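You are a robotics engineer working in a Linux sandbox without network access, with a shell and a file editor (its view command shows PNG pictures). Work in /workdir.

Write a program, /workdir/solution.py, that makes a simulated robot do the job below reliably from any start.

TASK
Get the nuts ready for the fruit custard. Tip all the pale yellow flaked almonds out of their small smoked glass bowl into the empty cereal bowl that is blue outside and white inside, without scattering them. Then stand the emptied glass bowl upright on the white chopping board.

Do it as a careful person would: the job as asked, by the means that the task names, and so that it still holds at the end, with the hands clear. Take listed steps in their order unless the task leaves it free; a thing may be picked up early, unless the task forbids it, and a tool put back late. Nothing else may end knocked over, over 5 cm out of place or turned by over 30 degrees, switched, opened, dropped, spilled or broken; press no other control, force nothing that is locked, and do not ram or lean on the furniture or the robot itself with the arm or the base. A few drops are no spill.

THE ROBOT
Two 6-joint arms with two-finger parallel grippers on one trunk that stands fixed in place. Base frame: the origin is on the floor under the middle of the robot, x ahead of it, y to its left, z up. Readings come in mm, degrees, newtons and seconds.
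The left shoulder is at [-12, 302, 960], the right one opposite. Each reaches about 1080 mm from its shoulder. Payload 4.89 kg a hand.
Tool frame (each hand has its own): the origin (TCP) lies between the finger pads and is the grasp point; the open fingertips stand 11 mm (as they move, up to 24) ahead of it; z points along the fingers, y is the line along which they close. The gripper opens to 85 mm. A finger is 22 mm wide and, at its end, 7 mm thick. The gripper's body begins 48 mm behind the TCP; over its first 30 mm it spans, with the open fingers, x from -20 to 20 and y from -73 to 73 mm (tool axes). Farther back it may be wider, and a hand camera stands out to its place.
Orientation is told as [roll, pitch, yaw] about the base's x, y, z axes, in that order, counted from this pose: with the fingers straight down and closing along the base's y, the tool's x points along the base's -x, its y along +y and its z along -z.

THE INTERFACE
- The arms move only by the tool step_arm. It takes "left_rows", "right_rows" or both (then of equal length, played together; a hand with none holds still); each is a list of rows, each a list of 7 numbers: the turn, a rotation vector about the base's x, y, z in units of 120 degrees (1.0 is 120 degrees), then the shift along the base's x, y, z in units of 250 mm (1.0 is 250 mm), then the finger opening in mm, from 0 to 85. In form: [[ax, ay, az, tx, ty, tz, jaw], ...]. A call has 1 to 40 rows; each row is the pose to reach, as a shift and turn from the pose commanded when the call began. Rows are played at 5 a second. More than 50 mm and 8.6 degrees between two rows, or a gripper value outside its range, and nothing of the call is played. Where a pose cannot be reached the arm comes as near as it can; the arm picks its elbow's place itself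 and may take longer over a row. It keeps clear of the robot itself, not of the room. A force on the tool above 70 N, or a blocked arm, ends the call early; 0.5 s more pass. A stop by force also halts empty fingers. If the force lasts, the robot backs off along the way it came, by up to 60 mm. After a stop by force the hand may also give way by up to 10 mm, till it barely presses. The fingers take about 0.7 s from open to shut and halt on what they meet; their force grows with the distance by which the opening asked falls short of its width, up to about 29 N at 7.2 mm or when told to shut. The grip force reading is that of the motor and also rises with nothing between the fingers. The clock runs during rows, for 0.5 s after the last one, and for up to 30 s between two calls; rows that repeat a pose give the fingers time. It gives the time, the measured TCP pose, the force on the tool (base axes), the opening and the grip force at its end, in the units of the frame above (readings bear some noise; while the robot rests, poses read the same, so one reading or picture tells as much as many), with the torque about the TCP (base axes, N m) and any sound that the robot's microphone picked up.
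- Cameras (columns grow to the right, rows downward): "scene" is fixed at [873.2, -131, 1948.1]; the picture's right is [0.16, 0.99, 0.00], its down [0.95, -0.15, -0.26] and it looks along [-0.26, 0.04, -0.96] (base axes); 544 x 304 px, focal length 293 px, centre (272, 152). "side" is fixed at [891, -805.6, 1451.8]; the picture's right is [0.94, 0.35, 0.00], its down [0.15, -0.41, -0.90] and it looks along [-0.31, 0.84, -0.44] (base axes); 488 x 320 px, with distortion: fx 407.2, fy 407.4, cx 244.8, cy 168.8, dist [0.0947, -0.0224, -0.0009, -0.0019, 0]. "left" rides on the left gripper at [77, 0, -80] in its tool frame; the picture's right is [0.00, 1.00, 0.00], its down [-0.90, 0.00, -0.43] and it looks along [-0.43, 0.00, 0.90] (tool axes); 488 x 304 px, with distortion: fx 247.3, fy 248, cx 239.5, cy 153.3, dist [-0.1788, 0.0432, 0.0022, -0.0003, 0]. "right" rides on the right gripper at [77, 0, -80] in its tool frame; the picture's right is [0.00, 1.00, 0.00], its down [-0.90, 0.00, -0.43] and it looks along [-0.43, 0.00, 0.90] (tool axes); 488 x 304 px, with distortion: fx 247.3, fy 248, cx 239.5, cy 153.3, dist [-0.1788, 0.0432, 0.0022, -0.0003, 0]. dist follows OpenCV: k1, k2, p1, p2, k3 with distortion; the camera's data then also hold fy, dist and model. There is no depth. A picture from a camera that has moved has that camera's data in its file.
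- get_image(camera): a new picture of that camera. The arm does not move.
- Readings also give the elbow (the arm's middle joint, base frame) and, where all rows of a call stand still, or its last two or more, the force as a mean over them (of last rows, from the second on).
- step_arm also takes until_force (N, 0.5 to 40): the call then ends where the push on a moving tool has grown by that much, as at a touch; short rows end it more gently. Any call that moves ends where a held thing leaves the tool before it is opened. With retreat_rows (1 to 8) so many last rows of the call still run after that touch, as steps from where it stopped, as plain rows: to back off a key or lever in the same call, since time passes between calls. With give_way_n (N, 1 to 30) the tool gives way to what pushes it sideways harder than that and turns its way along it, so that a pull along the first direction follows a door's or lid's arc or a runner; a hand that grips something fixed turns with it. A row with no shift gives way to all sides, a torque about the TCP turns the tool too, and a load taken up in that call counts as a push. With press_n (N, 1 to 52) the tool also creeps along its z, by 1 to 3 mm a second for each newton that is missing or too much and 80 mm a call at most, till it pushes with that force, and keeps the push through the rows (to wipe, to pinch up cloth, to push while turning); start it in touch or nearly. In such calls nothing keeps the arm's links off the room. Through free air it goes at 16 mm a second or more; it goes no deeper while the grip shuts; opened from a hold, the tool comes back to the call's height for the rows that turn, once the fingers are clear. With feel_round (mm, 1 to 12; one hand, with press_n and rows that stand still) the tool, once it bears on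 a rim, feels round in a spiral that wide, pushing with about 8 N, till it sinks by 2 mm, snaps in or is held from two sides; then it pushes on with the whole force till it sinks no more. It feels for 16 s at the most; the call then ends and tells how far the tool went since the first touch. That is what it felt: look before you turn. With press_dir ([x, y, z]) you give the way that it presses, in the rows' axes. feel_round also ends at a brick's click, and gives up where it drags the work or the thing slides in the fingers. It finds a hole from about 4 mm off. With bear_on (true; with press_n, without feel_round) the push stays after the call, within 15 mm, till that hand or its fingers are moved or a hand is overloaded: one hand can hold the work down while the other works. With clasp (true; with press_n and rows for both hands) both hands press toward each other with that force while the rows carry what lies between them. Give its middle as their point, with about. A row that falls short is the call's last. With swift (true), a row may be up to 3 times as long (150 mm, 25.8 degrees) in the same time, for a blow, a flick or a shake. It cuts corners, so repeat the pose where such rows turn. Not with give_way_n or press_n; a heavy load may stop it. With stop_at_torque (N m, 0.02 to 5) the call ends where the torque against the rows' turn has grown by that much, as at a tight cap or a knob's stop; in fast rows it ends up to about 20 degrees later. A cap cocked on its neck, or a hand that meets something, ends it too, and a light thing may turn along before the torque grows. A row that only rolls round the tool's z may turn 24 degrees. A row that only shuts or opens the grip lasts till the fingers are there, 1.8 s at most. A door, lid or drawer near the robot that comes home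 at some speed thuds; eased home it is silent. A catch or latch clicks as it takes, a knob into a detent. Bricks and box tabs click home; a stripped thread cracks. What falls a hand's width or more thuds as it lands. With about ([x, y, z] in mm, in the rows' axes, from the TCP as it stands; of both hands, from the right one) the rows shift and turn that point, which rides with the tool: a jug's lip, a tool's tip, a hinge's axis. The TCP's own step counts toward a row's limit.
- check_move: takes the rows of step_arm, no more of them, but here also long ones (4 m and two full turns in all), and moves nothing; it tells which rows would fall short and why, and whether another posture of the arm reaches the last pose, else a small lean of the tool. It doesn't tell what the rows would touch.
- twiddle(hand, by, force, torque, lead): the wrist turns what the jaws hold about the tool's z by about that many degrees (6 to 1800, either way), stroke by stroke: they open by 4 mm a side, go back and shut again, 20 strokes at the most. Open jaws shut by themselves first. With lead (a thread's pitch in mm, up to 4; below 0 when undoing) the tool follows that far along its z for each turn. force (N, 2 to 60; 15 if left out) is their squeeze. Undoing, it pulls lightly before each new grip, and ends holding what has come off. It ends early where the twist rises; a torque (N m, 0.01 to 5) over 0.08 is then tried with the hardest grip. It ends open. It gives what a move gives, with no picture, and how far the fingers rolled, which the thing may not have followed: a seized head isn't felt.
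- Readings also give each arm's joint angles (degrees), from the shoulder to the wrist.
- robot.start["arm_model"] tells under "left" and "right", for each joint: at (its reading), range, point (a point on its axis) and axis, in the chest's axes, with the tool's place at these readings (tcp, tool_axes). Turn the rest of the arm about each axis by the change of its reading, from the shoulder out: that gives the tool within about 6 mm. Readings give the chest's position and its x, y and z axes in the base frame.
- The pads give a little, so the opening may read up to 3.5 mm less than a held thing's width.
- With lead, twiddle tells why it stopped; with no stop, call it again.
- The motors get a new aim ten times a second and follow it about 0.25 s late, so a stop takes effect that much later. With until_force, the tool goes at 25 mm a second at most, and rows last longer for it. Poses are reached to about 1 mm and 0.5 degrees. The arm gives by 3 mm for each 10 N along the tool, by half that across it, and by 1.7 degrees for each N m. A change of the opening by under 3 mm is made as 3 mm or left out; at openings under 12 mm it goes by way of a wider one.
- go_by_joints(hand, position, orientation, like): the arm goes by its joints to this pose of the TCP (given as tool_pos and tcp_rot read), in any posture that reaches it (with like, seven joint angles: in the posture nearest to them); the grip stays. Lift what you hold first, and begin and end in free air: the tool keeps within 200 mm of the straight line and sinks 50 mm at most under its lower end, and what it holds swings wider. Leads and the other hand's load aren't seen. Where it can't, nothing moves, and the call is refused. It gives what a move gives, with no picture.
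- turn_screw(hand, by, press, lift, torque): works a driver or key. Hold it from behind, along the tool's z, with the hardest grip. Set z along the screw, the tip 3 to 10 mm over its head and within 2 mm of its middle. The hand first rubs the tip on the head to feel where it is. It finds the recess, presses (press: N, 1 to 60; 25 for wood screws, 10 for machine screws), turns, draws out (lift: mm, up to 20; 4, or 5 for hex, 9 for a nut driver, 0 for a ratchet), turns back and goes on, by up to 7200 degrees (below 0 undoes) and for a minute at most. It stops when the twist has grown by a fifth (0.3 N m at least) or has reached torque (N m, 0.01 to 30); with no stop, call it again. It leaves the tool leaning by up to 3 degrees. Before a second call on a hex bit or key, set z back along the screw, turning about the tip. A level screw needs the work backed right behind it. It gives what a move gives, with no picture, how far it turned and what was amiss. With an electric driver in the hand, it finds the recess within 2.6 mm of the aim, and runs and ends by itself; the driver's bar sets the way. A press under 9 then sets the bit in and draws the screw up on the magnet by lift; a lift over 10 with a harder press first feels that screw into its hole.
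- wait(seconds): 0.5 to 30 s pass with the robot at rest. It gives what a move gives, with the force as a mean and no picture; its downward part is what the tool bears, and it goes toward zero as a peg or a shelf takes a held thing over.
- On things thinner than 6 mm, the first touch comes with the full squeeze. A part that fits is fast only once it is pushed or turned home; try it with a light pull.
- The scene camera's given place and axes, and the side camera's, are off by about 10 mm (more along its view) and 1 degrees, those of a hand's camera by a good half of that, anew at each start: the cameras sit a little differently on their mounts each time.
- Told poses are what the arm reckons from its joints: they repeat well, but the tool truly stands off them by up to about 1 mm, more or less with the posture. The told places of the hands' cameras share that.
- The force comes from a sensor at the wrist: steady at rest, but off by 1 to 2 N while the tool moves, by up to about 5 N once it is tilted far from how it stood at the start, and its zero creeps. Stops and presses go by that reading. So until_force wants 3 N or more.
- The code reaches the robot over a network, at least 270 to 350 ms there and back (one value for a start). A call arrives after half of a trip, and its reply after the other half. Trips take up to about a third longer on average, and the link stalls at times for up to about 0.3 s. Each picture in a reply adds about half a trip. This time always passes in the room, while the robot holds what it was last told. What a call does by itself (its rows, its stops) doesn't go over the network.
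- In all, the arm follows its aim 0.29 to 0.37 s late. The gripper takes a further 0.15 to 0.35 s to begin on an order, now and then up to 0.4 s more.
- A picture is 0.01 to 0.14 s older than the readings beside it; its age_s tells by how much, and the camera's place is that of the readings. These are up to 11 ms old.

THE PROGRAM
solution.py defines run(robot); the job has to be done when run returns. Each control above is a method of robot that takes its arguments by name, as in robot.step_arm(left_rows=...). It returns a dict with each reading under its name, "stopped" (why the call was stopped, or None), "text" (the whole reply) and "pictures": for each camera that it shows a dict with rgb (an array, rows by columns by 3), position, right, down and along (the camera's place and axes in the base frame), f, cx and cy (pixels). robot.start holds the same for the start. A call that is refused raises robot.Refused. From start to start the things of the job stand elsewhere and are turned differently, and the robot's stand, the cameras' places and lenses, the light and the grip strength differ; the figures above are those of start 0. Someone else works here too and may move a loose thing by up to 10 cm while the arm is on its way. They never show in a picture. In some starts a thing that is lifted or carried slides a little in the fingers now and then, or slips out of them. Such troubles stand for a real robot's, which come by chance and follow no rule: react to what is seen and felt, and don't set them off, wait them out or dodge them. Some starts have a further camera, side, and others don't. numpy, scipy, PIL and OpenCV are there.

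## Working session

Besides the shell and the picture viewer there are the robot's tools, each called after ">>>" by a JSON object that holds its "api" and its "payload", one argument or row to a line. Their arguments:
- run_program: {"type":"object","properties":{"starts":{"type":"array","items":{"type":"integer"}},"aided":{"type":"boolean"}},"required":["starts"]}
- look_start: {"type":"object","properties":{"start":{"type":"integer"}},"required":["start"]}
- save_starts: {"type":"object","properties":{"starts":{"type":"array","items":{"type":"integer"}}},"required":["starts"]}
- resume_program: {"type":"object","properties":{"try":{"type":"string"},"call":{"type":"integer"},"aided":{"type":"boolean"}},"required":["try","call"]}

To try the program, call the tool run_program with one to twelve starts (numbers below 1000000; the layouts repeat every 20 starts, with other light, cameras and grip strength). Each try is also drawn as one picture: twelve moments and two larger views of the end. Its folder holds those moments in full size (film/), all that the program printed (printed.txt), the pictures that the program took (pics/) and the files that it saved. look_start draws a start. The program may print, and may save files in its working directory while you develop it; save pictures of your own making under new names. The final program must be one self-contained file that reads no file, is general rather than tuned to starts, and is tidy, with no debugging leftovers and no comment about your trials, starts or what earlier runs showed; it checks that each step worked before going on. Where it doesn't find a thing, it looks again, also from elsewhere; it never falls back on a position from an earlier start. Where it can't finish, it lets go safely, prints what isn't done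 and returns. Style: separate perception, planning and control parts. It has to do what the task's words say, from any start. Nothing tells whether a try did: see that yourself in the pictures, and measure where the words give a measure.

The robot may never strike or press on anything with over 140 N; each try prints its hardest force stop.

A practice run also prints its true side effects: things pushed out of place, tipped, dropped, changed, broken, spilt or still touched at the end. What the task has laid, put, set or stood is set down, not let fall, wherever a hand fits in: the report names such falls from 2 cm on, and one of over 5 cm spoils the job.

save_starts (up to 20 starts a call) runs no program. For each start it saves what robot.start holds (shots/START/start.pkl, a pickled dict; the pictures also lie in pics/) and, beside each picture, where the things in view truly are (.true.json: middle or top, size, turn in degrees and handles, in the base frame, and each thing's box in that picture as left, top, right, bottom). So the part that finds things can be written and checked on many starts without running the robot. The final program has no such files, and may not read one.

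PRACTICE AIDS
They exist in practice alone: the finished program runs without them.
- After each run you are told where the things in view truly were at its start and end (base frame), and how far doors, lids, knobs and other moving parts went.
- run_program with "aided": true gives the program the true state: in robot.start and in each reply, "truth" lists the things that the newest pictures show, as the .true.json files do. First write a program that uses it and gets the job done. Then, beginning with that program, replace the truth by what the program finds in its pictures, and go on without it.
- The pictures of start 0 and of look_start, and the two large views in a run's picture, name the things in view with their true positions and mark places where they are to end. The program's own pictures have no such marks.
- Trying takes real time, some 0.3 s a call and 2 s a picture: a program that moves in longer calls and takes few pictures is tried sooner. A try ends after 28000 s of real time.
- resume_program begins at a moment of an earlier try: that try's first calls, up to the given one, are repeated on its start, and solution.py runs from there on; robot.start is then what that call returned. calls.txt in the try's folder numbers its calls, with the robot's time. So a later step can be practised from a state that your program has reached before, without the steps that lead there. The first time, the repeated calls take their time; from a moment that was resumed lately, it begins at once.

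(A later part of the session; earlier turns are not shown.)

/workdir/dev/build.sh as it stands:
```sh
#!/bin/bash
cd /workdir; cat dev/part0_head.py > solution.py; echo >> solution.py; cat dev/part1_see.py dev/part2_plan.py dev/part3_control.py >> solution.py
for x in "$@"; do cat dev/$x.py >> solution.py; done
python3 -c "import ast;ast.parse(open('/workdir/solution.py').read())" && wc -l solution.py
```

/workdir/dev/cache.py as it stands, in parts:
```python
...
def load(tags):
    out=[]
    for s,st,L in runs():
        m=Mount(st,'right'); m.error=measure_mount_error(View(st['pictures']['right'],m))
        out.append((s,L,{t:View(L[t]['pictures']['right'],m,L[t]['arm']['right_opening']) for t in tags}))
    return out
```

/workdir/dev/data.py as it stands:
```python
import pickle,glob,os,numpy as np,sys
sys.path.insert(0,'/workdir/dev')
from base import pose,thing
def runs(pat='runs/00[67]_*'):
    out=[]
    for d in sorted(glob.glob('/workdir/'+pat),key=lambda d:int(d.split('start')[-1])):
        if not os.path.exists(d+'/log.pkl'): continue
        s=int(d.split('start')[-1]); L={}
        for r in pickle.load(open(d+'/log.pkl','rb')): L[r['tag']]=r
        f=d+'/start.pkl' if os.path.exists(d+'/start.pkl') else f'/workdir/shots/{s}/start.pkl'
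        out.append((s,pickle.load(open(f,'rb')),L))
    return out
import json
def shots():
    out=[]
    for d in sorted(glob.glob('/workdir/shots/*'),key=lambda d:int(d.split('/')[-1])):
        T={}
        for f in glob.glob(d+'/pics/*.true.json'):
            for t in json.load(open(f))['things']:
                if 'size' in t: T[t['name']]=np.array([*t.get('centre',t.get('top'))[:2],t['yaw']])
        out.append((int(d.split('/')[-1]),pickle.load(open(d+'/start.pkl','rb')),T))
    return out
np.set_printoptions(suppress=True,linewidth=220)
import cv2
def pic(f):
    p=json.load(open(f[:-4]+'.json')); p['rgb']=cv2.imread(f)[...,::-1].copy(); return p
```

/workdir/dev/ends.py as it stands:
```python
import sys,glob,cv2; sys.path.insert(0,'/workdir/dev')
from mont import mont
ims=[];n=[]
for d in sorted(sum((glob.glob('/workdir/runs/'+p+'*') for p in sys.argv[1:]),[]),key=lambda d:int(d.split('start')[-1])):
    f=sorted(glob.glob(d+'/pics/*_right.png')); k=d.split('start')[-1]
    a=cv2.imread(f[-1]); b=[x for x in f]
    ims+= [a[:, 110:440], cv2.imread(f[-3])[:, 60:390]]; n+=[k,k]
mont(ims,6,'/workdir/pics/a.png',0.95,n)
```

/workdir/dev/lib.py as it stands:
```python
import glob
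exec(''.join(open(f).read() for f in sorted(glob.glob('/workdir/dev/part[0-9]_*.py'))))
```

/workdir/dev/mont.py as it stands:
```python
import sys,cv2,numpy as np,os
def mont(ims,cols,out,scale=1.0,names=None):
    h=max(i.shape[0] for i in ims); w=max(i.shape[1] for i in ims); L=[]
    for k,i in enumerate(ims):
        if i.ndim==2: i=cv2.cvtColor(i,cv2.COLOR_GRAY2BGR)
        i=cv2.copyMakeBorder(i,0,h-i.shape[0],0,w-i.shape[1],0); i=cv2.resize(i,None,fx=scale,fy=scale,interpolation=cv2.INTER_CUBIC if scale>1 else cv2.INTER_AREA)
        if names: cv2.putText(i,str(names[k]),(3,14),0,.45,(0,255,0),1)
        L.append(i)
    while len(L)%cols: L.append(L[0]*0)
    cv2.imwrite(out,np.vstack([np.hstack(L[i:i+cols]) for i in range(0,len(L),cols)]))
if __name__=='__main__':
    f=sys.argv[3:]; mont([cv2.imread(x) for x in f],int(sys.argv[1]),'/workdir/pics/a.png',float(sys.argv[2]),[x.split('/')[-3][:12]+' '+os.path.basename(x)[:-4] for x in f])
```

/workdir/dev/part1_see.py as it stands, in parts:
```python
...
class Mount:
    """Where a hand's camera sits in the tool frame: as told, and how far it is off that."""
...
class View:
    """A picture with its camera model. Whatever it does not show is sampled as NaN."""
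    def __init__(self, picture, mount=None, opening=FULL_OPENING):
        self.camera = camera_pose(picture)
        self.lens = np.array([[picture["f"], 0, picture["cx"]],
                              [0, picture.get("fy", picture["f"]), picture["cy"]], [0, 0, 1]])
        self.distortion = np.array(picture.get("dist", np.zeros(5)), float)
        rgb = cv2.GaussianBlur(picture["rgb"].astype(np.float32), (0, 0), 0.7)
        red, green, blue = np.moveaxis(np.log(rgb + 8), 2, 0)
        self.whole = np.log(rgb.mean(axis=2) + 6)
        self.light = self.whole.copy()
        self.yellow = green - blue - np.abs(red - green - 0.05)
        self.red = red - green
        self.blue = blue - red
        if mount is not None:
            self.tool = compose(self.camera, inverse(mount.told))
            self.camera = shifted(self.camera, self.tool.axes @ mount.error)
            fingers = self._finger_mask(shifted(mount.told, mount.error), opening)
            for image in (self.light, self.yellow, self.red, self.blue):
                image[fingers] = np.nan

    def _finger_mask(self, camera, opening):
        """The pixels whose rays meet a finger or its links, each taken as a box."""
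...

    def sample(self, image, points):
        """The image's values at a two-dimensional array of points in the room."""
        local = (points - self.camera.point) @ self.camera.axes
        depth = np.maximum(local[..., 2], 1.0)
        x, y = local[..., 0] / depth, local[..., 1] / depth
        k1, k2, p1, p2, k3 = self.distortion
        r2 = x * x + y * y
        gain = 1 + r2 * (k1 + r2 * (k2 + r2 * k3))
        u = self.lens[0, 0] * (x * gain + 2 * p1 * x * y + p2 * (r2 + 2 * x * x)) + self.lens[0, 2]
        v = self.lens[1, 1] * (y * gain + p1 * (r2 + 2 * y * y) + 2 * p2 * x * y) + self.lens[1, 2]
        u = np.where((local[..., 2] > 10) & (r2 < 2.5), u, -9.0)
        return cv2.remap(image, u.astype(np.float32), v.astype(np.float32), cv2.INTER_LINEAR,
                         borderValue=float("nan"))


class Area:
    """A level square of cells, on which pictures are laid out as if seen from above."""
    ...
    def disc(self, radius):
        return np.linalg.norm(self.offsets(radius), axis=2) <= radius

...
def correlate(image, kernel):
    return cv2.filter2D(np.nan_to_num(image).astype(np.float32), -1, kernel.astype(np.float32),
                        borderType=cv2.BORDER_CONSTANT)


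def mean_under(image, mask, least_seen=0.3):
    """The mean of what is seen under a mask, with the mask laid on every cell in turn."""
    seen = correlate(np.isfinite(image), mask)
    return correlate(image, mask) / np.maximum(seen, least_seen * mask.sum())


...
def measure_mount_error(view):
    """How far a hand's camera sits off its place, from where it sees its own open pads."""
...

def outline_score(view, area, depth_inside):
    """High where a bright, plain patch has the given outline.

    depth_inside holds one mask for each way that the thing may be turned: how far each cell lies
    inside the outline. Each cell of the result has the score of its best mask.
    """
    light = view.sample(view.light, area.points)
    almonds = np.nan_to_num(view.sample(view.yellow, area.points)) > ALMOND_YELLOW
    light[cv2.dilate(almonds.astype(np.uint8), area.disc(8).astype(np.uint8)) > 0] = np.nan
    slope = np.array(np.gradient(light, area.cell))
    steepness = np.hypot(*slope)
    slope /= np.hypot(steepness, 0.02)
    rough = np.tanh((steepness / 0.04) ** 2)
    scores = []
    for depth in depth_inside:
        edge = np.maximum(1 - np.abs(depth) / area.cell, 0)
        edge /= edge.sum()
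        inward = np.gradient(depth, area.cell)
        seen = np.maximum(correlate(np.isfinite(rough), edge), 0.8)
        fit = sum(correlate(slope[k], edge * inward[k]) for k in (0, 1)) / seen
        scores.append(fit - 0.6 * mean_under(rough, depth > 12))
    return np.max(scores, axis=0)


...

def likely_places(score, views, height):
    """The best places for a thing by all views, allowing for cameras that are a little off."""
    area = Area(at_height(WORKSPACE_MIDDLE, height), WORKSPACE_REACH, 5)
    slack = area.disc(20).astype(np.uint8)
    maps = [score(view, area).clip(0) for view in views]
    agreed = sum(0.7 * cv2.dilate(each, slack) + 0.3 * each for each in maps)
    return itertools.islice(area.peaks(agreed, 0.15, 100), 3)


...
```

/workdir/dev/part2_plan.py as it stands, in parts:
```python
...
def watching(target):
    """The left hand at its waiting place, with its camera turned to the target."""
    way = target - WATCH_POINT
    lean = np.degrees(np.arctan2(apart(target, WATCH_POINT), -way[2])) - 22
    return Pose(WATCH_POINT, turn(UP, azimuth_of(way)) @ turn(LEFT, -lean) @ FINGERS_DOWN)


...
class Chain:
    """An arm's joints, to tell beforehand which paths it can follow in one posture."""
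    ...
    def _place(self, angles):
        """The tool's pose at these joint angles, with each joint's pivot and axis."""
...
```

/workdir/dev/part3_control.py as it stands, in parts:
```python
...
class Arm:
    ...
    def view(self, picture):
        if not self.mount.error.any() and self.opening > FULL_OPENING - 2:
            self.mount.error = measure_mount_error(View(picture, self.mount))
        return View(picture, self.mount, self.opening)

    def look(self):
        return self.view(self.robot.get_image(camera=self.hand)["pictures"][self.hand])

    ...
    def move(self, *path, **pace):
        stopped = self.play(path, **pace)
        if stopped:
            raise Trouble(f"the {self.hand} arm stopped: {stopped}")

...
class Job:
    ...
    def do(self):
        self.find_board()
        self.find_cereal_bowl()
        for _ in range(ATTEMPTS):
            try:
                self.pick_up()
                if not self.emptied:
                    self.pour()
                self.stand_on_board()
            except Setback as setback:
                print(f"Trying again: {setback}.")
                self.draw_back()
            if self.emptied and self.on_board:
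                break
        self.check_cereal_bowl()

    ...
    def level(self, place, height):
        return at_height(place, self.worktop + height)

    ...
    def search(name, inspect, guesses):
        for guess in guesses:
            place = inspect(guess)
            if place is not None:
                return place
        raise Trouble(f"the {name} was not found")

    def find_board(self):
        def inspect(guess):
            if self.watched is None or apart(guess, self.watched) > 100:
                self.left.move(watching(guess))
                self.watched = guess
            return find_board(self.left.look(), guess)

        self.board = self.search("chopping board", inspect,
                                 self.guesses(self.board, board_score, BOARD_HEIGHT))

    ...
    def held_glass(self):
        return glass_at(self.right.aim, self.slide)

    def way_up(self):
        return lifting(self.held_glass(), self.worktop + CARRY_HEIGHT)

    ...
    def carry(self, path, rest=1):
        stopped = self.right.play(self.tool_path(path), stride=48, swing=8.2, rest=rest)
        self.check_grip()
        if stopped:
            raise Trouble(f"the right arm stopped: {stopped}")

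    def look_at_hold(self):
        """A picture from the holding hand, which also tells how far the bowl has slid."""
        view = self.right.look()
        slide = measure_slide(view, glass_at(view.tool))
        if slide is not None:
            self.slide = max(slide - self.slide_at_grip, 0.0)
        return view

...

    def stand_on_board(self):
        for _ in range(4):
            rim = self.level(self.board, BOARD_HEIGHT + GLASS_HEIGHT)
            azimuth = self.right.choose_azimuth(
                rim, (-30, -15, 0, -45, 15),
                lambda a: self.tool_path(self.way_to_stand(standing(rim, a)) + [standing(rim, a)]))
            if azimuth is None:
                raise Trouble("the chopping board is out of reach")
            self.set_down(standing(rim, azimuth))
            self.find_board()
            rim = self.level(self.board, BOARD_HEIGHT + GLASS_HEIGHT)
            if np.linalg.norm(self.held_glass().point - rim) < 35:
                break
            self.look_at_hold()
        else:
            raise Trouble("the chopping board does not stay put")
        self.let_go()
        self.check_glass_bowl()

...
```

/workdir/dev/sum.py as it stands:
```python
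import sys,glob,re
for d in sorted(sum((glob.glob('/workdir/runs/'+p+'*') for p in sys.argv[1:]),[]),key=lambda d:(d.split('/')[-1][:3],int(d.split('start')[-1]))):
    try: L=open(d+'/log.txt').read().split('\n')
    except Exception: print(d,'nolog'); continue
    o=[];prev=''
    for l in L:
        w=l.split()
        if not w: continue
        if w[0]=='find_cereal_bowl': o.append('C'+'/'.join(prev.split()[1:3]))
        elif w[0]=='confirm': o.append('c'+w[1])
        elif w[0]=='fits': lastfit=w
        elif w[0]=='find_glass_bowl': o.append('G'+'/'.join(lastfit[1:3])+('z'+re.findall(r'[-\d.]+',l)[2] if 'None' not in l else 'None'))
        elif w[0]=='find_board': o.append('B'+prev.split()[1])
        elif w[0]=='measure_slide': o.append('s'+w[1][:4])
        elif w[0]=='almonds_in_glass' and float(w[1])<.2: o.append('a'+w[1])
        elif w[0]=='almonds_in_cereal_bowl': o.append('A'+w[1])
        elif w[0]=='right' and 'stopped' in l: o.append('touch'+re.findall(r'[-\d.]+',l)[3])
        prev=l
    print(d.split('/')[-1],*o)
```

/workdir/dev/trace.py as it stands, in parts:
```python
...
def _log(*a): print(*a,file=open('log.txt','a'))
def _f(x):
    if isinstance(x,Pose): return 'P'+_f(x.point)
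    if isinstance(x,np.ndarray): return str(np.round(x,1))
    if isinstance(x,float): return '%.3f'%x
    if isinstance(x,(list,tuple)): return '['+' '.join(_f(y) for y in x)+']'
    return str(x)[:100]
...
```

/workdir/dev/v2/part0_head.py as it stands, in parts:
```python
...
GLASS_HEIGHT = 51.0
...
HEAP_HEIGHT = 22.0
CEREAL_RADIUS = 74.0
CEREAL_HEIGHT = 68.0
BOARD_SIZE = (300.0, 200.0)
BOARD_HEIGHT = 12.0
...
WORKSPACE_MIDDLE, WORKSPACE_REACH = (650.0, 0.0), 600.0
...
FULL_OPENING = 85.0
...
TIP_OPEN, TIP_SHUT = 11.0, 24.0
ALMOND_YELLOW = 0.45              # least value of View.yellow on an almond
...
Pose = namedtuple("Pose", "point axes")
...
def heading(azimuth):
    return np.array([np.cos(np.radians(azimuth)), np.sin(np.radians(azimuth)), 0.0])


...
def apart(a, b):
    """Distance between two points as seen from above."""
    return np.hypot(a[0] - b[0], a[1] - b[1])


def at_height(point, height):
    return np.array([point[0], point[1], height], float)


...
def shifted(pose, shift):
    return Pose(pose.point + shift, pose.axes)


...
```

View /workdir/pics/a.png

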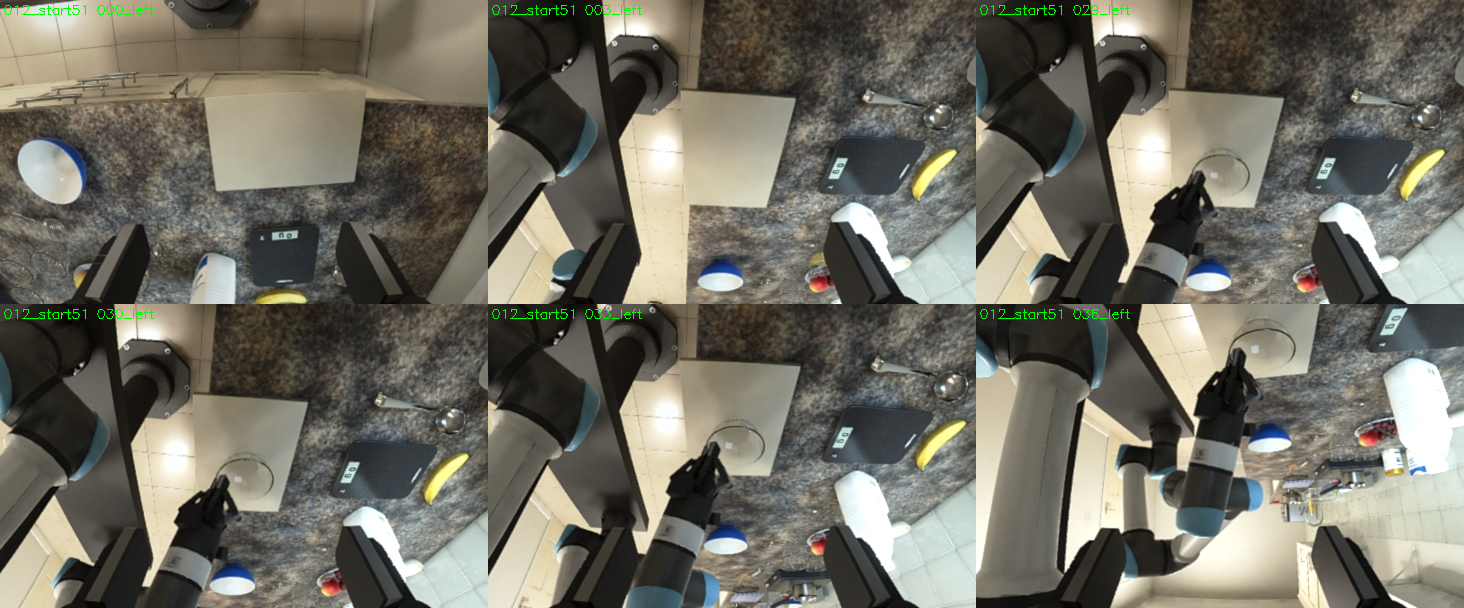

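```bash
cd /workdir && python3 - <<'E'
def sub(f,a,b):
    s=open(f).read(); assert s.count(a)==1,(f,a,s.count(a)); open(f,'w').write(s.replace(a,b))
p1='dev/part1_see.py'
s=open(p1).read()
a=s.index('def outline_score('); b=s.index('def likely_places(')
s=s[:a]+'''class Relief:
    """The edges that a view shows on an area. Those of almonds are left out."""

    def __init__(self, view, area):
        self.cell = area.cell
        light = view.sample(view.light, area.points)
        almonds = np.nan_to_num(view.sample(view.yellow, area.points)) > ALMOND_YELLOW
        light[cv2.dilate(almonds.astype(np.uint8), area.disc(8).astype(np.uint8)) > 0] = np.nan
        slope = np.array(np.gradient(light, area.cell))
        steepness = np.hypot(*slope)
        self.slope = slope / np.hypot(steepness, 0.02)
        self.rough = np.tanh((steepness / 0.04) ** 2)

    def edge_fit(self, depth, part=True):
        """How much brighter it gets across an outline, given as each cell's depth inside it."""
        edge = np.maximum(1 - np.abs(depth) / self.cell, 0) * part
        edge /= edge.sum()
        inward = np.gradient(depth, self.cell)
        seen = np.maximum(correlate(np.isfinite(self.rough), edge), 0.8)
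        return sum(correlate(self.slope[k], edge * inward[k]) for k in (0, 1)) / seen

    def clutter(self, depth):
        return 0.6 * mean_under(self.rough, depth > 12)


def cereal_score(view, area):
    """High where a bright, plain disc of the cereal bowl's size lies."""
    relief = Relief(view, area)
    depth = CEREAL_RADIUS - np.linalg.norm(area.offsets(CEREAL_RADIUS + 10), axis=2)
    return relief.edge_fit(depth) - relief.clutter(depth)


def board_score(view, area):
    """High where a bright, plain oblong of the board's size lies, however it is turned.

    One side may hang over the worktop's edge, and then shows against a floor that is brighter.
    """
    relief = Relief(view, area)
    offsets = area.offsets(np.hypot(*BOARD_SIZE) / 2 + 10)
    scores = []
    for angle in range(0, 180, 3):
        depths = [BOARD_SIZE[k % 2] / 2 - offsets @ heading(angle + 90 * k) for k in range(4)]
        inside = np.min(depths, axis=0)
        sides = np.sort([relief.edge_fit(depth, depth == inside) for depth in depths], axis=0)
        sides[0] = np.maximum(sides[0], -0.8 * sides[0])
        scores.append(sides.mean(axis=0) - relief.clutter(inside))
    return np.max(scores, axis=0)


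'''+s[b:]
open(p1,'w').write(s)
E
cat > dev/t19.py <<'E'
import sys,re,time; sys.path.insert(0,'/workdir/dev')
from data import *
exec(open('/workdir/dev/lib.py').read())
from multiprocessing import Pool
cv2.setNumThreads(1)
def one(d):
    L=open(d+'/log.txt').read()
    b=np.array([float(x) for x in re.findall(r'[-\d.]+',re.search(r'find_board (\[.*?\])',L).group(1))])
    fs=sorted(glob.glob(d+'/pics/*_left.png'))[1:4]
    o=[d.split('/')[-1]]
    for f in fs:
        t=time.process_time()
        v=View(pic(f)); a=Area(b,320,4); sc=board_score(v,a); r=np.linalg.norm(a.points-b,axis=2)
        o.append('%.2f/%.2f/%.2f'%(sc[r<12].max(),sc[(r>40)&(r<130)].max(),sc[r>130].max()))
    return ' '.join(o)+' cpu %.1f'%(time.process_time()-t)
if __name__=='__main__':
    ds=sum((sorted(glob.glob('/workdir/runs/'+p+'*')) for p in sys.argv[1:]),[])
    with Pool(4) as P: print('\n'.join(P.map(one,ds)))
E
nproc; python3 dev/t19.py 011 012
```

```text
2
011_start40 0.88/0.44/0.29 0.78/0.39/0.32 0.85/0.39/0.28 cpu 2.8
011_start41 0.81/0.40/0.39 0.70/0.39/0.41 0.73/0.33/0.39 cpu 2.7
011_start42 0.85/0.40/0.33 0.69/0.41/0.36 0.80/0.36/0.38 cpu 2.7
011_start44 0.91/0.45/0.24 0.73/0.37/0.29 0.86/0.40/0.27 cpu 2.5
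011_start45 0.83/0.44/0.43 0.60/0.41/0.41 0.78/0.43/0.47 cpu 2.9
011_start46 0.93/0.41/0.38 0.82/0.38/0.36 0.88/0.38/0.39 cpu 2.8
011_start47 0.85/0.44/0.28 0.77/0.37/0.29 0.80/0.40/0.29 cpu 2.8
011_start48 0.86/0.44/0.39 0.65/0.42/0.39 0.80/0.41/0.40 cpu 2.6
011_start49 0.79/0.37/0.24 0.69/0.36/0.27 0.76/0.35/0.26 cpu 2.4
011_start50 0.82/0.44/0.31 0.54/0.36/0.31 0.76/0.39/0.31 cpu 2.4
012_start51 0.68/0.46/0.29 0.52/0.45/0.27 0.52/0.45/0.27 cpu 2.2
012_start52 0.84/0.41/0.39 0.59/0.36/0.36 0.78/0.36/0.39 cpu 2.5
012_start53 0.86/0.44/0.23 0.53/0.39/0.25 0.80/0.38/0.22 cpu 2.5
012_start54 0.89/0.41/0.41 0.72/0.35/0.49 0.84/0.37/0.43 cpu 2.9
012_start55 0.85/0.39/0.34 0.72/0.35/0.30 0.80/0.36/0.31 cpu 2.4
012_start56 0.91/0.41/0.29 0.69/0.37/0.30 0.86/0.38/0.29 cpu 2.7
012_start57 0.90/0.44/0.28 0.72/0.37/0.29 0.86/0.41/0.28 cpu 2.4
012_start58 0.83/0.40/0.31 0.61/0.33/0.33 0.77/0.35/0.31 cpu 2.5
012_start59 0.92/0.50/0.40 0.67/0.38/0.48 0.87/0.45/0.42 cpu 2.2
012_start63 0.88/0.41/0.36 0.66/0.35/0.39 0.84/0.37/0.37 cpu 2.2
```

```bash
cd /workdir && grep -n "class Relief" dev/part1_see.py && python3 - <<'E'
def sub(f,a,b):
    s=open(f).read(); assert s.count(a)==1,(f,a,s.count(a)); open(f,'w').write(s.replace(a,b))
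p0,p1,p3='dev/part0_head.py','dev/part1_see.py','dev/part3_control.py'
s=open(p0).read()
a=s.index('            fingers = self._finger_mask(') if '            fingers = self._finger_mask(' in s else None
print('in part0' if a else 'in part1')
f=p0 if a else p1
s=open(f).read()
a=s.index('            fingers = self._finger_mask('); b=s.index('    def sample(self, image, points):')
s=s[:a]+'''            self._hide_fingers(shifted(mount.told, mount.error), opening)

    def _rays(self, axes):
        """The unit rays of all pixels, as columns, for a camera with these axes."""
        rows, columns = self.light.shape
        pixels = np.dstack(np.meshgrid(np.arange(columns), np.arange(rows))).astype(np.float32)
        flat = cv2.undistortPoints(pixels.reshape(-1, 1, 2), self.lens, self.distortion)[:, 0]
        rays = axes @ np.vstack([flat.T, np.ones(len(flat))])
        return rays / np.linalg.norm(rays, axis=0)

    def _hide(self, mask):
        for image in (self.light, self.yellow, self.red, self.blue):
            image[mask.reshape(image.shape)] = np.nan

    def _hide_fingers(self, camera, opening):
        """Leave out the camera's own fingers and their links, each taken as a box."""
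        rays = self._rays(camera.axes)
        tip = TIP_SHUT - (TIP_SHUT - TIP_OPEN) * (opening / FULL_OPENING) ** 2
        boxes = [[[-13, opening / 2 - 2, -60], [13, opening / 2 + 16, tip + 2]],
                 [[-22, opening / 2, -80], [22, 80, tip - 32]]]
        for box, side in itertools.product(boxes, (-1, 1)):
            hits = (np.array(box) * [1, side, 1] - camera.point)[:, :, None] / (rays + 1e-9)
            self._hide(hits.min(axis=0).max(axis=0) < hits.max(axis=0).min(axis=0))

    def hide_hand(self, tool):
        """Leave out the other hand, taken as a row of balls."""
        rays = self._rays(self.camera.axes)
        for back in range(0, 300, 25):
            ball = tool.point - back * tool.axes[:, 2] - self.camera.point
            self._hide((ball @ rays).clip(0) ** 2 > ball @ ball - min(28 + back / 2, 56) ** 2)

'''+s[b:]
open(f,'w').write(s)
sub(p1,'seen = np.maximum(correlate(np.isfinite(self.rough), edge), 0.8)','seen = np.maximum(correlate(np.isfinite(self.rough), edge), least_seen)')
sub(p1,'def edge_fit(self, depth, part=True):','def edge_fit(self, depth, part=True, least_seen=0.8):')
sub(p1,'''        sides = np.sort([relief.edge_fit(depth, depth == inside) for depth in depths], axis=0)
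''','''        sides = np.sort([relief.edge_fit(depth, depth == inside, 0.5) for depth in depths], axis=0)
''')
sub(p3,'''    def find_board(self):
        def inspect(guess):
            if self.watched is None or apart(guess, self.watched) > 100:
                self.left.move(watching(guess))
                self.watched = guess
            return find_board(self.left.look(), guess)

        self.board = self.search("chopping board", inspect,
''','''    def look_for_board(self, guess):
        if self.watched is None or apart(guess, self.watched) > 100:
            self.left.move(watching(guess))
            self.watched = guess
        view = self.left.look()
        view.hide_hand(self.right.pose)
        return find_board(view, guess)

    def find_board(self):
        self.board = self.search("chopping board", self.look_for_board,
''')
sub(p3,'''    def stand_on_board(self):
        for _ in range(4):
''','''    def stand_on_board(self):
        stays_put = False
        for _ in range(4):
''')
sub(p3,'''            self.find_board()
            rim = self.level(self.board, BOARD_HEIGHT + GLASS_HEIGHT)
            if np.linalg.norm(self.held_glass().point - rim) < 35:
                break
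            self.look_at_hold()
        else:
''','''            seen = self.look_for_board(self.level(self.board, BOARD_HEIGHT))
            if stays_put or (seen is not None and apart(seen, rim) < 30):
                break
            self.look_at_hold()
            self.carry(self.way_up())
            self.find_board()
            stays_put = apart(self.board, rim) < 20
        else:
''')
E
cat > dev/t19.py <<'E'
import sys,re,time; sys.path.insert(0,'/workdir/dev')
from data import *
exec(open('/workdir/dev/lib.py').read())
from multiprocessing import Pool
from mont import mont
cv2.setNumThreads(1)
st=pickle.load(open('/workdir/shots/0/start.pkl','rb')); ch=Chain(st,'right')
def one(d):
    L=open(d+'/log.txt').read()
    b=np.array([float(x) for x in re.findall(r'[-\d.]+',re.search(r'find_board (\[.*?\])',L).group(1))])
    tools=[];tool=None
    for l in L.split('\n'):
        if l.startswith('right t'):
            g=re.findall(r'\[(.*?)\]',l); tool=Pose(np.array(eval(g[0])),ch._place(np.array(eval(g[2]),float)[ch.real])[0].axes)
        if 'find_board' in l: tools.append(tool)
    fs=sorted(glob.glob(d+'/pics/*_left.png'))[1:4]
    o=[d.split('/')[-1]]; im=None
    for k,(f,tool) in enumerate(zip(fs,tools)):
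        p=pic(f); v=View(p)
        if tool is not None: v.hide_hand(tool)
        if k==1: im=p['rgb'][...,::-1].copy(); im[np.isnan(v.light),2]=140
        a=Area(b,320,4); sc=board_score(v,a); r=np.linalg.norm(a.points-b,axis=2)
        o.append('%.2f/%.2f/%.2f'%(sc[r<12].max(),sc[(r>40)&(r<130)].max(),sc[r>130].max()))
    return ' '.join(o),im
if __name__=='__main__':
    ds=sum((sorted(glob.glob('/workdir/runs/'+p+'*')) for p in sys.argv[1:]),[])
    with Pool(2) as P: R=P.map(one,ds)
    print('\n'.join(r[0] for r in R)); mont([r[1] for r in R[-10:][:6]],3,'/workdir/pics/a.png',0.9)
E
python3 dev/t19.py 011 012
```

```text
157:class Relief:
in part1
011_start40 0.88/0.44/0.29 0.81/0.46/0.33 0.85/0.39/0.29
011_start41 0.81/0.40/0.39 0.73/0.38/0.42 0.73/0.33/0.42
011_start42 0.85/0.40/0.33 0.71/0.41/0.34 0.80/0.36/0.38
011_start44 0.91/0.45/0.24 0.83/0.43/0.29 0.86/0.40/0.27
011_start45 0.83/0.44/0.43 0.75/0.41/0.40 0.78/0.43/0.47
011_start46 0.93/0.41/0.38 0.86/0.42/0.46 0.88/0.38/0.39
011_start47 0.85/0.44/0.28 0.78/0.39/0.29 0.80/0.40/0.29
011_start48 0.86/0.44/0.39 0.73/0.42/0.42 0.80/0.41/0.40
011_start49 0.79/0.37/0.26 0.66/0.39/0.27 0.76/0.35/0.26
011_start50 0.82/0.44/0.34 0.60/0.36/0.33 0.76/0.39/0.34
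012_start51 0.68/0.46/0.29 0.68/0.44/0.31 0.67/0.43/0.31
012_start52 0.84/0.41/0.39 0.76/0.36/0.37 0.78/0.36/0.39
012_start53 0.86/0.44/0.24 0.60/0.37/0.27 0.80/0.38/0.26
012_start54 0.89/0.41/0.41 0.71/0.36/0.49 0.84/0.37/0.43
012_start55 0.85/0.39/0.34 0.75/0.37/0.34 0.80/0.36/0.36
012_start56 0.91/0.41/0.30 0.80/0.40/0.32 0.86/0.38/0.30
012_start57 0.90/0.44/0.29 0.79/0.44/0.30 0.86/0.41/0.30
012_start58 0.83/0.40/0.31 0.75/0.37/0.32 0.77/0.35/0.31
012_start59 0.92/0.50/0.40 0.86/0.46/0.46 0.87/0.45/0.42
012_start63 0.88/0.41/0.36 0.83/0.38/0.37 0.84/0.37/0.37
```

View /workdir/pics/a.png

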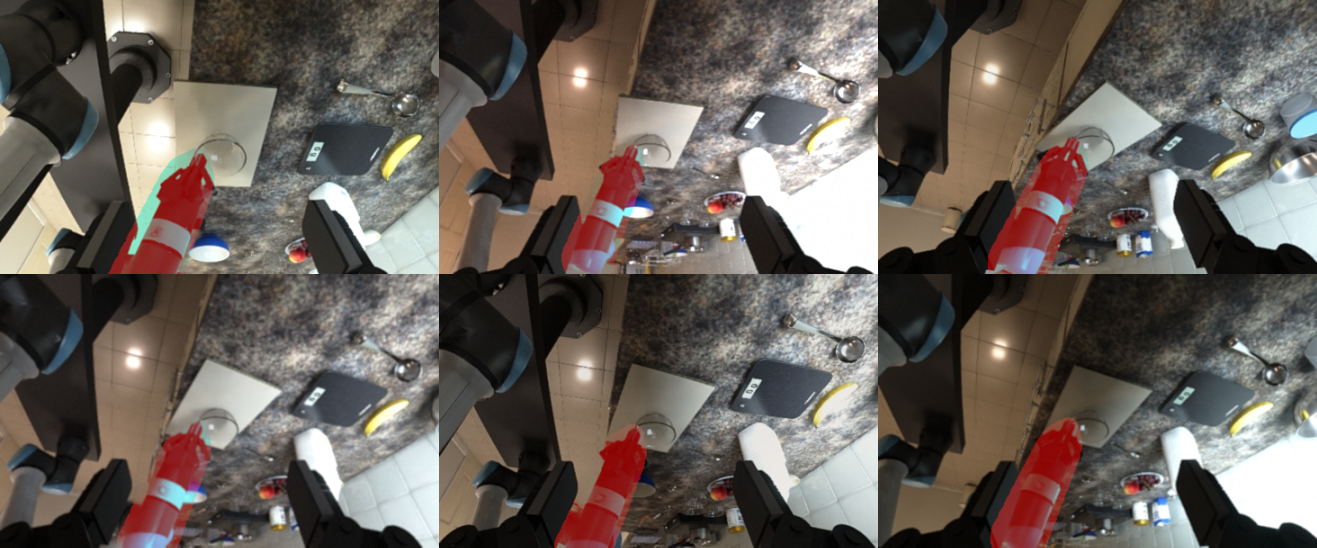

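```bash
cd /workdir && cat > dev/t20.py <<'E'
import sys,re,time; sys.path.insert(0,'/workdir/dev')
from data import *
exec(open('/workdir/dev/lib.py').read())
from multiprocessing import Pool
cv2.setNumThreads(1)
S=[x for x in shots() if int(sys.argv[1])<=x[0]<=int(sys.argv[2])]
def one(i):
    s,st,T=S[i]; V={}
    for n,p in st['pictures'].items():
        if n in('left','right'):
            m=Mount(st,n); m.error=measure_mount_error(View(p,m)); V[n]=View(p,m)
        else: V[n]=View(p)
    o=[]
    for name,score,h in (('chopping board',board_score,BOARD_HEIGHT),('cereal bowl',cereal_score,CEREAL_HEIGHT),('smoked glass bowl',heap_score,HEAP_HEIGHT)):
        area=Area(at_height(WORKSPACE_MIDDLE,900+h),WORKSPACE_REACH,5); slack=area.disc(20).astype(np.uint8)
        M={n:score(v,area).clip(0) for n,v in V.items()}
        r=np.linalg.norm(area.points[...,:2]-T[name][:2],axis=2)
        for use in (list(M),[n for n in M if n!='side']):
            A=sum(0.7*cv2.dilate(M[n],slack)+0.3*M[n] for n in use)
            e=r.flat[A.argmax()]
            o.append((A[r<50].max()/max(A[r>100].max(),1e-3),e))
    return s,o
if __name__=='__main__':
    with Pool(2) as P: R=P.map(one,range(len(S)))
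    a=np.array([o for s,o in R]); ids=np.array([s for s,o in R])
    for k,n in enumerate('board board- cereal cereal- heap heap-'.split()):
        j=np.argsort(a[:,k,0])[:4]
        print(n,'worst ratios',[(int(ids[i]),round(a[i,k,0],2)) for i in j],'max err',a[:,k,1].max().round(),'at',ids[a[:,k,1].argmax()])
E
dev/build.sh trace; time python3 dev/t20.py 0 139
```

```text
978 solution.py
Still running in the background as job /tmp/bash_jobs.1000/826d90ca2b97 (pid 4305).
```

>>> {"api": "run_program", "payload": {
  "starts": [51,71]
}}

```text
start 51: the program ran to its end; ended at 89 s after 28 calls; force stops 0; side effects: none; picture: runs/013_start51/film.png
truly, at the start (base frame, mm): smoked glass bowl middle [839.0, -158.0, 926.0], turned -90.0 degrees; cereal bowl middle [505.0, -244.0, 934.0], turned 159.0 degrees; chopping board top [472.0, 232.0, 912.0], turned 93.0 degrees; chopping board middle [472.0, 232.0, 906.0], turned 93.0 degrees
truly, at the end (base frame, mm): smoked glass bowl middle [473.0, 235.0, 938.0], turned -75.0 degrees; cereal bowl middle [505.0, -244.0, 934.0], turned 159.0 degrees; chopping board top [472.0, 232.0, 912.0], turned 93.0 degrees; spoon middle [682.0, -415.0, 909.0], turned 85.0 degrees; fluted glass bowl middle [809.0, -393.0, 928.0], turned -90.0 degrees; chopping board middle [472.0, 232.0, 906.0], turned 93.0 degrees; saffron box lid middle [847.0, -249.0, 930.0], turned -92.0 degrees; saffron box middle [846.0, -248.0, 925.0], turned -92.0 degrees
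truly, parts that move: top counter drawer slides from 0 (shut) to 475 (open) mm: 0 at the start, 0 to 0 on the way, 0 at the end; kitchen scale tare button slides from 0 (shut) to 2 (open) mm: -0 at the start, -0 to -0 on the way, -0 at the end
Done: the almonds are in the cereal bowl and the glass bowl stands on the board.

start 71: the program ran to its end; ended at 89 s after 28 calls; force stops 0; side effects: none; picture: runs/013_start71/film.png
truly, at the start (base frame, mm): smoked glass bowl middle [839.0, -159.0, 926.0], turned -90.0 degrees; cereal bowl middle [505.0, -244.0, 934.0], turned 159.0 degrees; chopping board top [472.0, 232.0, 912.0], turned 93.0 degrees; chopping board middle [472.0, 232.0, 906.0], turned 93.0 degrees; lid middle [838.0, 68.0, 1139.0], turned -24.0 degrees; kitchen scale tare button middle [708.0, 189.0, 919.0], slid to -0.0 (shut 0.0, open 2.0); milk bottle middle [838.0, 68.0, 1021.0], turned -24.0 degrees
truly, at the end (base frame, mm): smoked glass bowl middle [474.0, 231.0, 938.0], turned -77.0 degrees; cereal bowl middle [505.0, -244.0, 934.0], turned 159.0 degrees; chopping board top [472.0, 232.0, 912.0], turned 93.0 degrees; spoon middle [682.0, -415.0, 909.0], turned 85.0 degrees; fluted glass bowl middle [809.0, -394.0, 928.0], turned -90.0 degrees; chopping board middle [472.0, 232.0, 906.0], turned 93.0 degrees; saffron box lid middle [847.0, -249.0, 930.0], turned -92.0 degrees; saffron box middle [846.0, -248.0, 925.0], turned -92.0 degrees
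truly, parts that move: kitchen scale tare button slides from 0 (shut) to 2 (open) mm: -0 at the start, -0 to -0 on the way, -0 at the end; top counter drawer slides from 0 (shut) to 475 (open) mm: 0 at the start, 0 to 0 on the way, 0 at the end
Done: the almonds are in the cereal bowl and the glass bowl stands on the board.
```

```bash
cat /tmp/bash_jobs.1000/826d90ca2b97/stdout /tmp/bash_jobs.1000/826d90ca2b97/stderr; cd /workdir; python3 dev/sum.py 013; python3 dev/ends.py 012
```

```text
978 solution.py
board worst ratios [(115, np.float64(2.01)), (113, np.float64(2.02)), (116, np.float64(2.05)), (136, np.float64(2.09))] max err 25.0 at 108
board- worst ratios [(114, np.float64(1.96)), (136, np.float64(2.01)), (130, np.float64(2.08)), (113, np.float64(2.1))] max err 20.0 at 108
cereal worst ratios [(114, np.float64(1.49)), (3, np.float64(1.66)), (5, np.float64(2.11)), (122, np.float64(2.16))] max err 20.0 at 114
cereal- worst ratios [(114, np.float64(1.56)), (3, np.float64(1.92)), (130, np.float64(1.92)), (2, np.float64(1.99))] max err 20.0 at 114
heap worst ratios [(2, np.float64(1.52)), (136, np.float64(1.53)), (124, np.float64(1.55)), (19, np.float64(1.76))] max err 20.0 at 19
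heap- worst ratios [(1, np.float64(1.93)), (103, np.float64(2.24)), (5, np.float64(2.3)), (102, np.float64(2.39))] max err 22.0 at 8

real	9m48.762s
user	18m1.475s
sys	0m9.614s
013_start51 B0.70/0.45 C0.86/0.56 G0.37/0.07z949.9 G0.42/0.09z949.9 s-1.1 s-1.1 c0.45 s-1.2 a0.000 touch958.5 B0.71/0.39 a0.000 G0.59/0.05z962.6 B0.68/0.40 a0.000 C0.68/0.41 A0.944
013_start71 B0.73/0.42 C0.88/0.58 G0.51/0.10z951.4 G0.44/0.11z950.2 s1.62 s0.00 c0.36 s-0.2 a0.000 touch959.3 B0.64/0.38 a0.000 G0.73/0.07z963.4 B0.67/0.39 a0.000 C0.73/0.20 A1.000
```

View /workdir/pics/a.png

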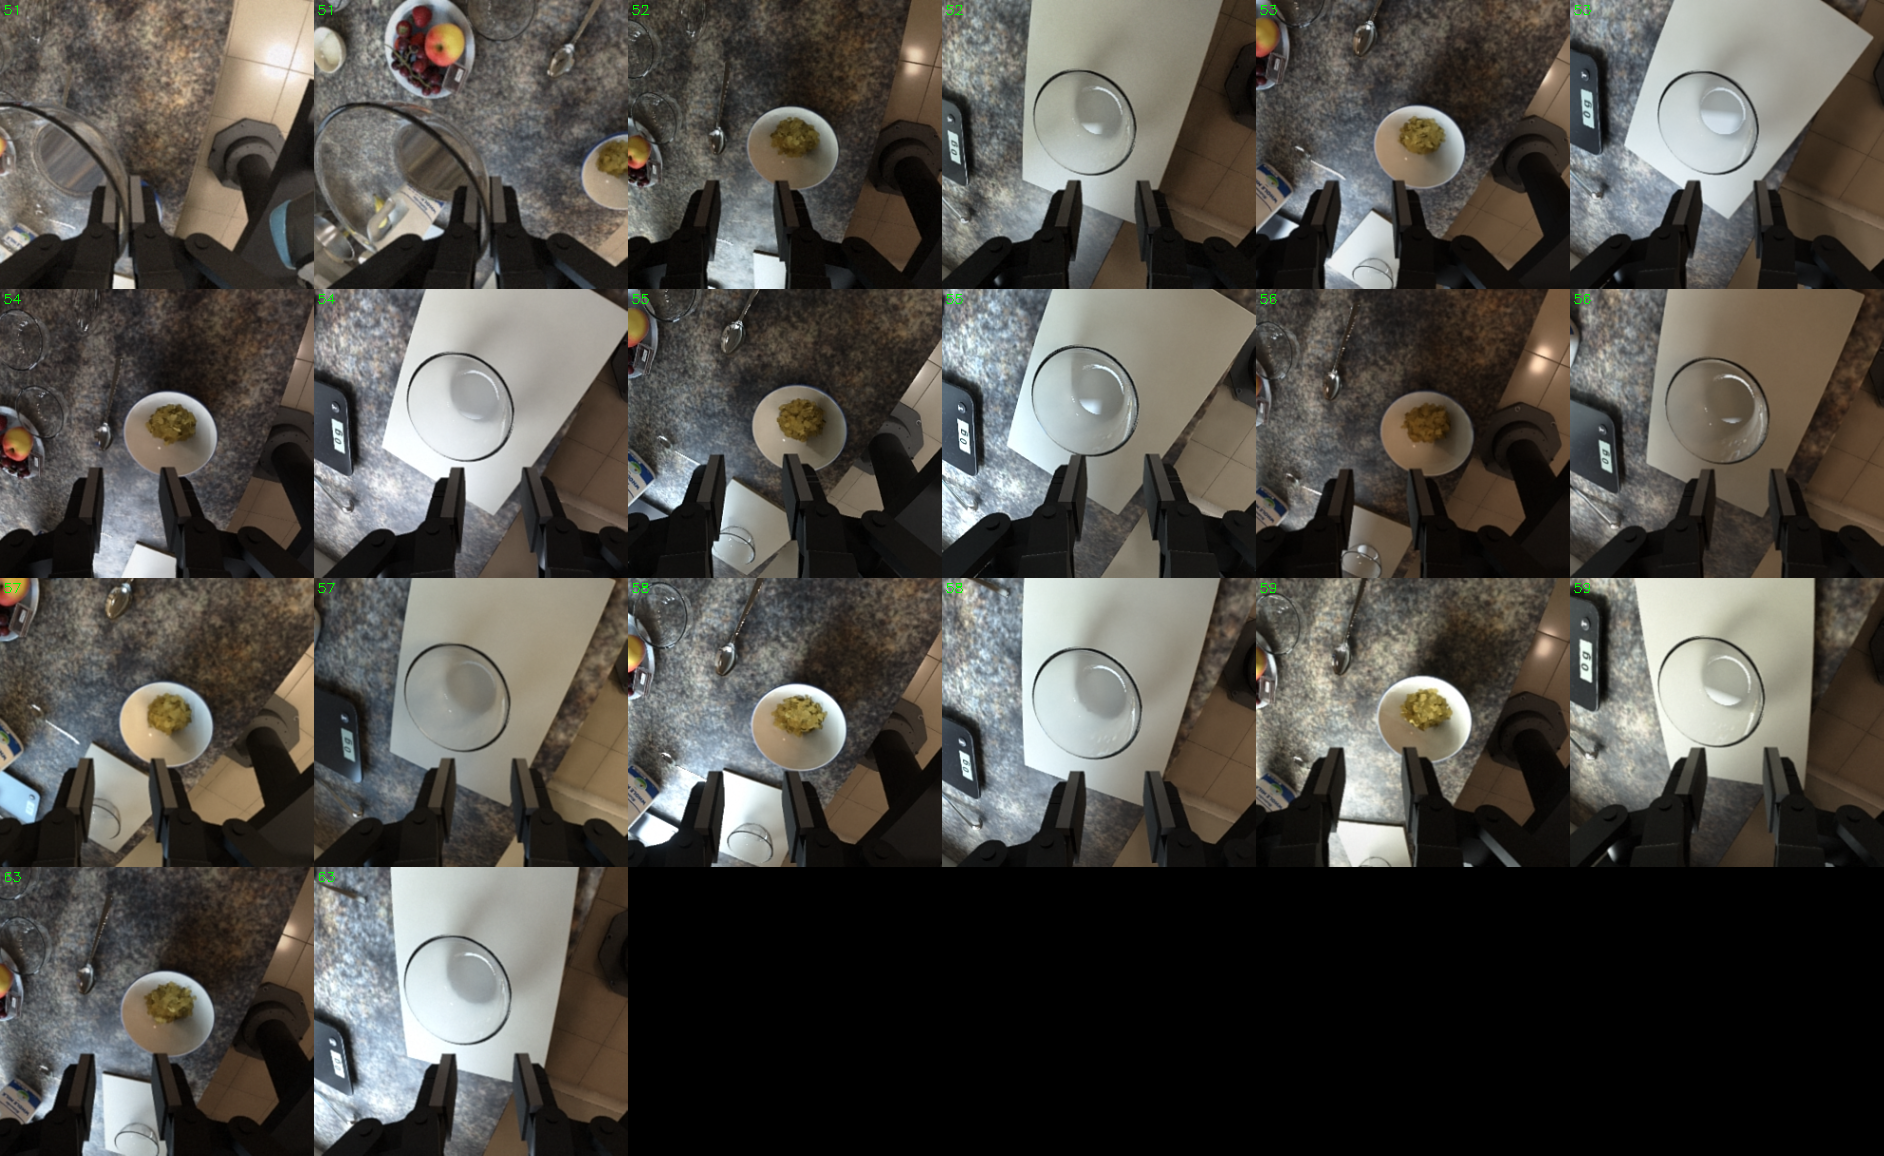

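```bash
cd /workdir && cat > dev/fault1.py <<'E'

# ---- dev: stale beliefs (as if the things had been moved after they were seen), no side camera
def _once(name,attr,shift):
    f=getattr(Job,name); done=[]
    def g(s):
        f(s)
        if not done:
            done.append(1); setattr(s,attr,getattr(s,attr)+np.array(shift(s))); _log('FAULT',attr,_f(getattr(s,attr)))
    setattr(Job,name,g)
_rng=np.random.default_rng()
_once('find_glass_bowl','glass',lambda s:heading(_rng.uniform(120,200))*_rng.uniform(60,100))
_once('find_cereal_bowl','cereal',lambda s:heading(_rng.uniform(0,360))*_rng.uniform(70,100))
_once('find_board','board',lambda s:heading(_rng.uniform(-90,90))*_rng.uniform(50,85))
_run=run
def run(robot):
    robot.start['pictures'].pop('side',None); _run(robot)
E
dev/build.sh trace fault1
```

```text
994 solution.py
```

>>> {"api": "run_program", "payload": {
  "starts": [0,5,12,18]
}}

```text
start 0: the program ran to its end; ended at 116 s after 44 calls; force stops 0; side effects: none; picture: runs/014_start0/film.png
truly, at the start (base frame, mm): smoked glass bowl middle [939.0, -108.0, 926.0], turned -90.0 degrees; cereal bowl middle [573.0, -250.0, 934.0], turned 153.0 degrees; chopping board top [587.0, 99.0, 912.0], turned -79.0 degrees; chopping board middle [587.0, 99.0, 906.0], turned -79.0 degrees
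truly, at the end (base frame, mm): smoked glass bowl middle [588.0, 97.0, 938.0], turned -91.0 degrees; cereal bowl middle [573.0, -250.0, 934.0], turned 153.0 degrees; chopping board top [587.0, 99.0, 912.0], turned -79.0 degrees; spoon middle [782.0, -365.0, 909.0], turned 85.0 degrees; fluted glass bowl middle [909.0, -343.0, 928.0], turned -90.0 degrees
truly, parts that move: top counter drawer slides from 0 (shut) to 475 (open) mm: 0 at the start, 0 to 0 on the way, 0 at the end; kitchen scale tare button slides from 0 (shut) to 2 (open) mm: -0 at the start, -0 to -0 on the way, -0 at the end
Done: the almonds are in the cereal bowl and the glass bowl stands on the board.

start 5: the program ran to its end; ended at 115 s after 44 calls; force stops 0; side effects: none; picture: runs/014_start5/film.png
truly, at the start (base frame, mm): smoked glass bowl middle [889.0, -109.0, 926.0], turned -90.0 degrees; cereal bowl middle [545.0, -237.0, 934.0], turned -132.0 degrees; chopping board top [533.0, 242.0, 912.0], turned 100.0 degrees; chopping board middle [533.0, 242.0, 906.0], turned 100.0 degrees; kitchen scale tare button middle [758.0, 239.0, 919.0], slid to -0.0 (shut 0.0, open 2.0); lid middle [888.0, 118.0, 1139.0], turned -24.0 degrees; milk bottle middle [888.0, 118.0, 1021.0], turned -24.0 degrees
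truly, at the end (base frame, mm): smoked glass bowl middle [530.0, 246.0, 938.0], turned -80.0 degrees; cereal bowl middle [545.0, -237.0, 934.0], turned -132.0 degrees; chopping board top [533.0, 242.0, 912.0], turned 100.0 degrees; spoon middle [732.0, -365.0, 909.0], turned 85.0 degrees; fluted glass bowl middle [859.0, -344.0, 928.0], turned -90.0 degrees; chopping board middle [533.0, 242.0, 906.0], turned 100.0 degrees
truly, parts that move: kitchen scale tare button slides from 0 (shut) to 2 (open) mm: -0 at the start, -0 to -0 on the way, -0 at the end; top counter drawer slides from 0 (shut) to 475 (open) mm: 0 at the start, 0 to 0 on the way, 0 at the end
Done: the almonds are in the cereal bowl and the glass bowl stands on the board.

start 12: the program ran to its end; ended at 121 s after 44 calls; force stops 0; side effects: none; picture: runs/014_start12/film.png
truly, at the start (base frame, mm): smoked glass bowl middle [889.0, -158.0, 926.0], turned -90.0 degrees; cereal bowl middle [585.0, -387.0, 934.0], turned 68.0 degrees; chopping board top [528.0, 82.0, 912.0], turned 96.0 degrees; chopping board middle [528.0, 82.0, 906.0], turned 96.0 degrees
truly, at the end (base frame, mm): smoked glass bowl middle [535.0, 77.0, 938.0], turned -94.0 degrees; cereal bowl middle [585.0, -387.0, 934.0], turned 68.0 degrees; chopping board top [528.0, 82.0, 912.0], turned 96.0 degrees; spoon middle [732.0, -415.0, 909.0], turned 85.0 degrees; fluted glass bowl middle [859.0, -393.0, 928.0], turned -90.0 degrees; whisk middle [775.0, -680.0, 927.0], turned 86.0 degrees; fluted glass bowl middle [900.0, -525.0, 928.0], turned -83.0 degrees
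truly, parts that move: top counter drawer slides from 0 (shut) to 475 (open) mm: 0 at the start, 0 to 0 on the way, 0 at the end; kitchen scale tare button slides from 0 (shut) to 2 (open) mm: -0 at the start, -0 to -0 on the way, -0 at the end
Done: the almonds are in the cereal bowl and the glass bowl stands on the board.

start 18: the program ran to its end; ended at 117 s after 44 calls; force stops 0; side effects: none; picture: runs/014_start18/film.png
truly, at the start (base frame, mm): smoked glass bowl middle [839.0, -109.0, 926.0], turned -90.0 degrees; cereal bowl middle [528.0, -259.0, 934.0], turned 134.0 degrees; chopping board top [509.0, 63.0, 912.0], turned 98.0 degrees; chopping board middle [509.0, 63.0, 906.0], turned 98.0 degrees
truly, at the end (base frame, mm): smoked glass bowl middle [505.0, 59.0, 938.0], turned -90.0 degrees; cereal bowl middle [528.0, -259.0, 934.0], turned 134.0 degrees; chopping board top [509.0, 63.0, 912.0], turned 98.0 degrees; spoon middle [682.0, -365.0, 909.0], turned 85.0 degrees; fluted glass bowl middle [809.0, -344.0, 928.0], turned -90.0 degrees; saffron box lid middle [847.0, -199.0, 930.0], turned -92.0 degrees; fluted glass bowl middle [850.0, -475.0, 928.0], turned -83.0 degrees; apple middle [880.0, -253.0, 944.0], turned -90.0 degrees; saffron box middle [846.0, -198.0, 925.0], turned -92.0 degrees
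truly, parts that move: top counter drawer slides from 0 (shut) to 475 (open) mm: 0 at the start, 0 to 0 on the way, 0 at the end; kitchen scale tare button slides from 0 (shut) to 2 (open) mm: -0 at the start, -0 to -0 on the way, -0 at the end
Done: the almonds are in the cereal bowl and the glass bowl stands on the board.
```

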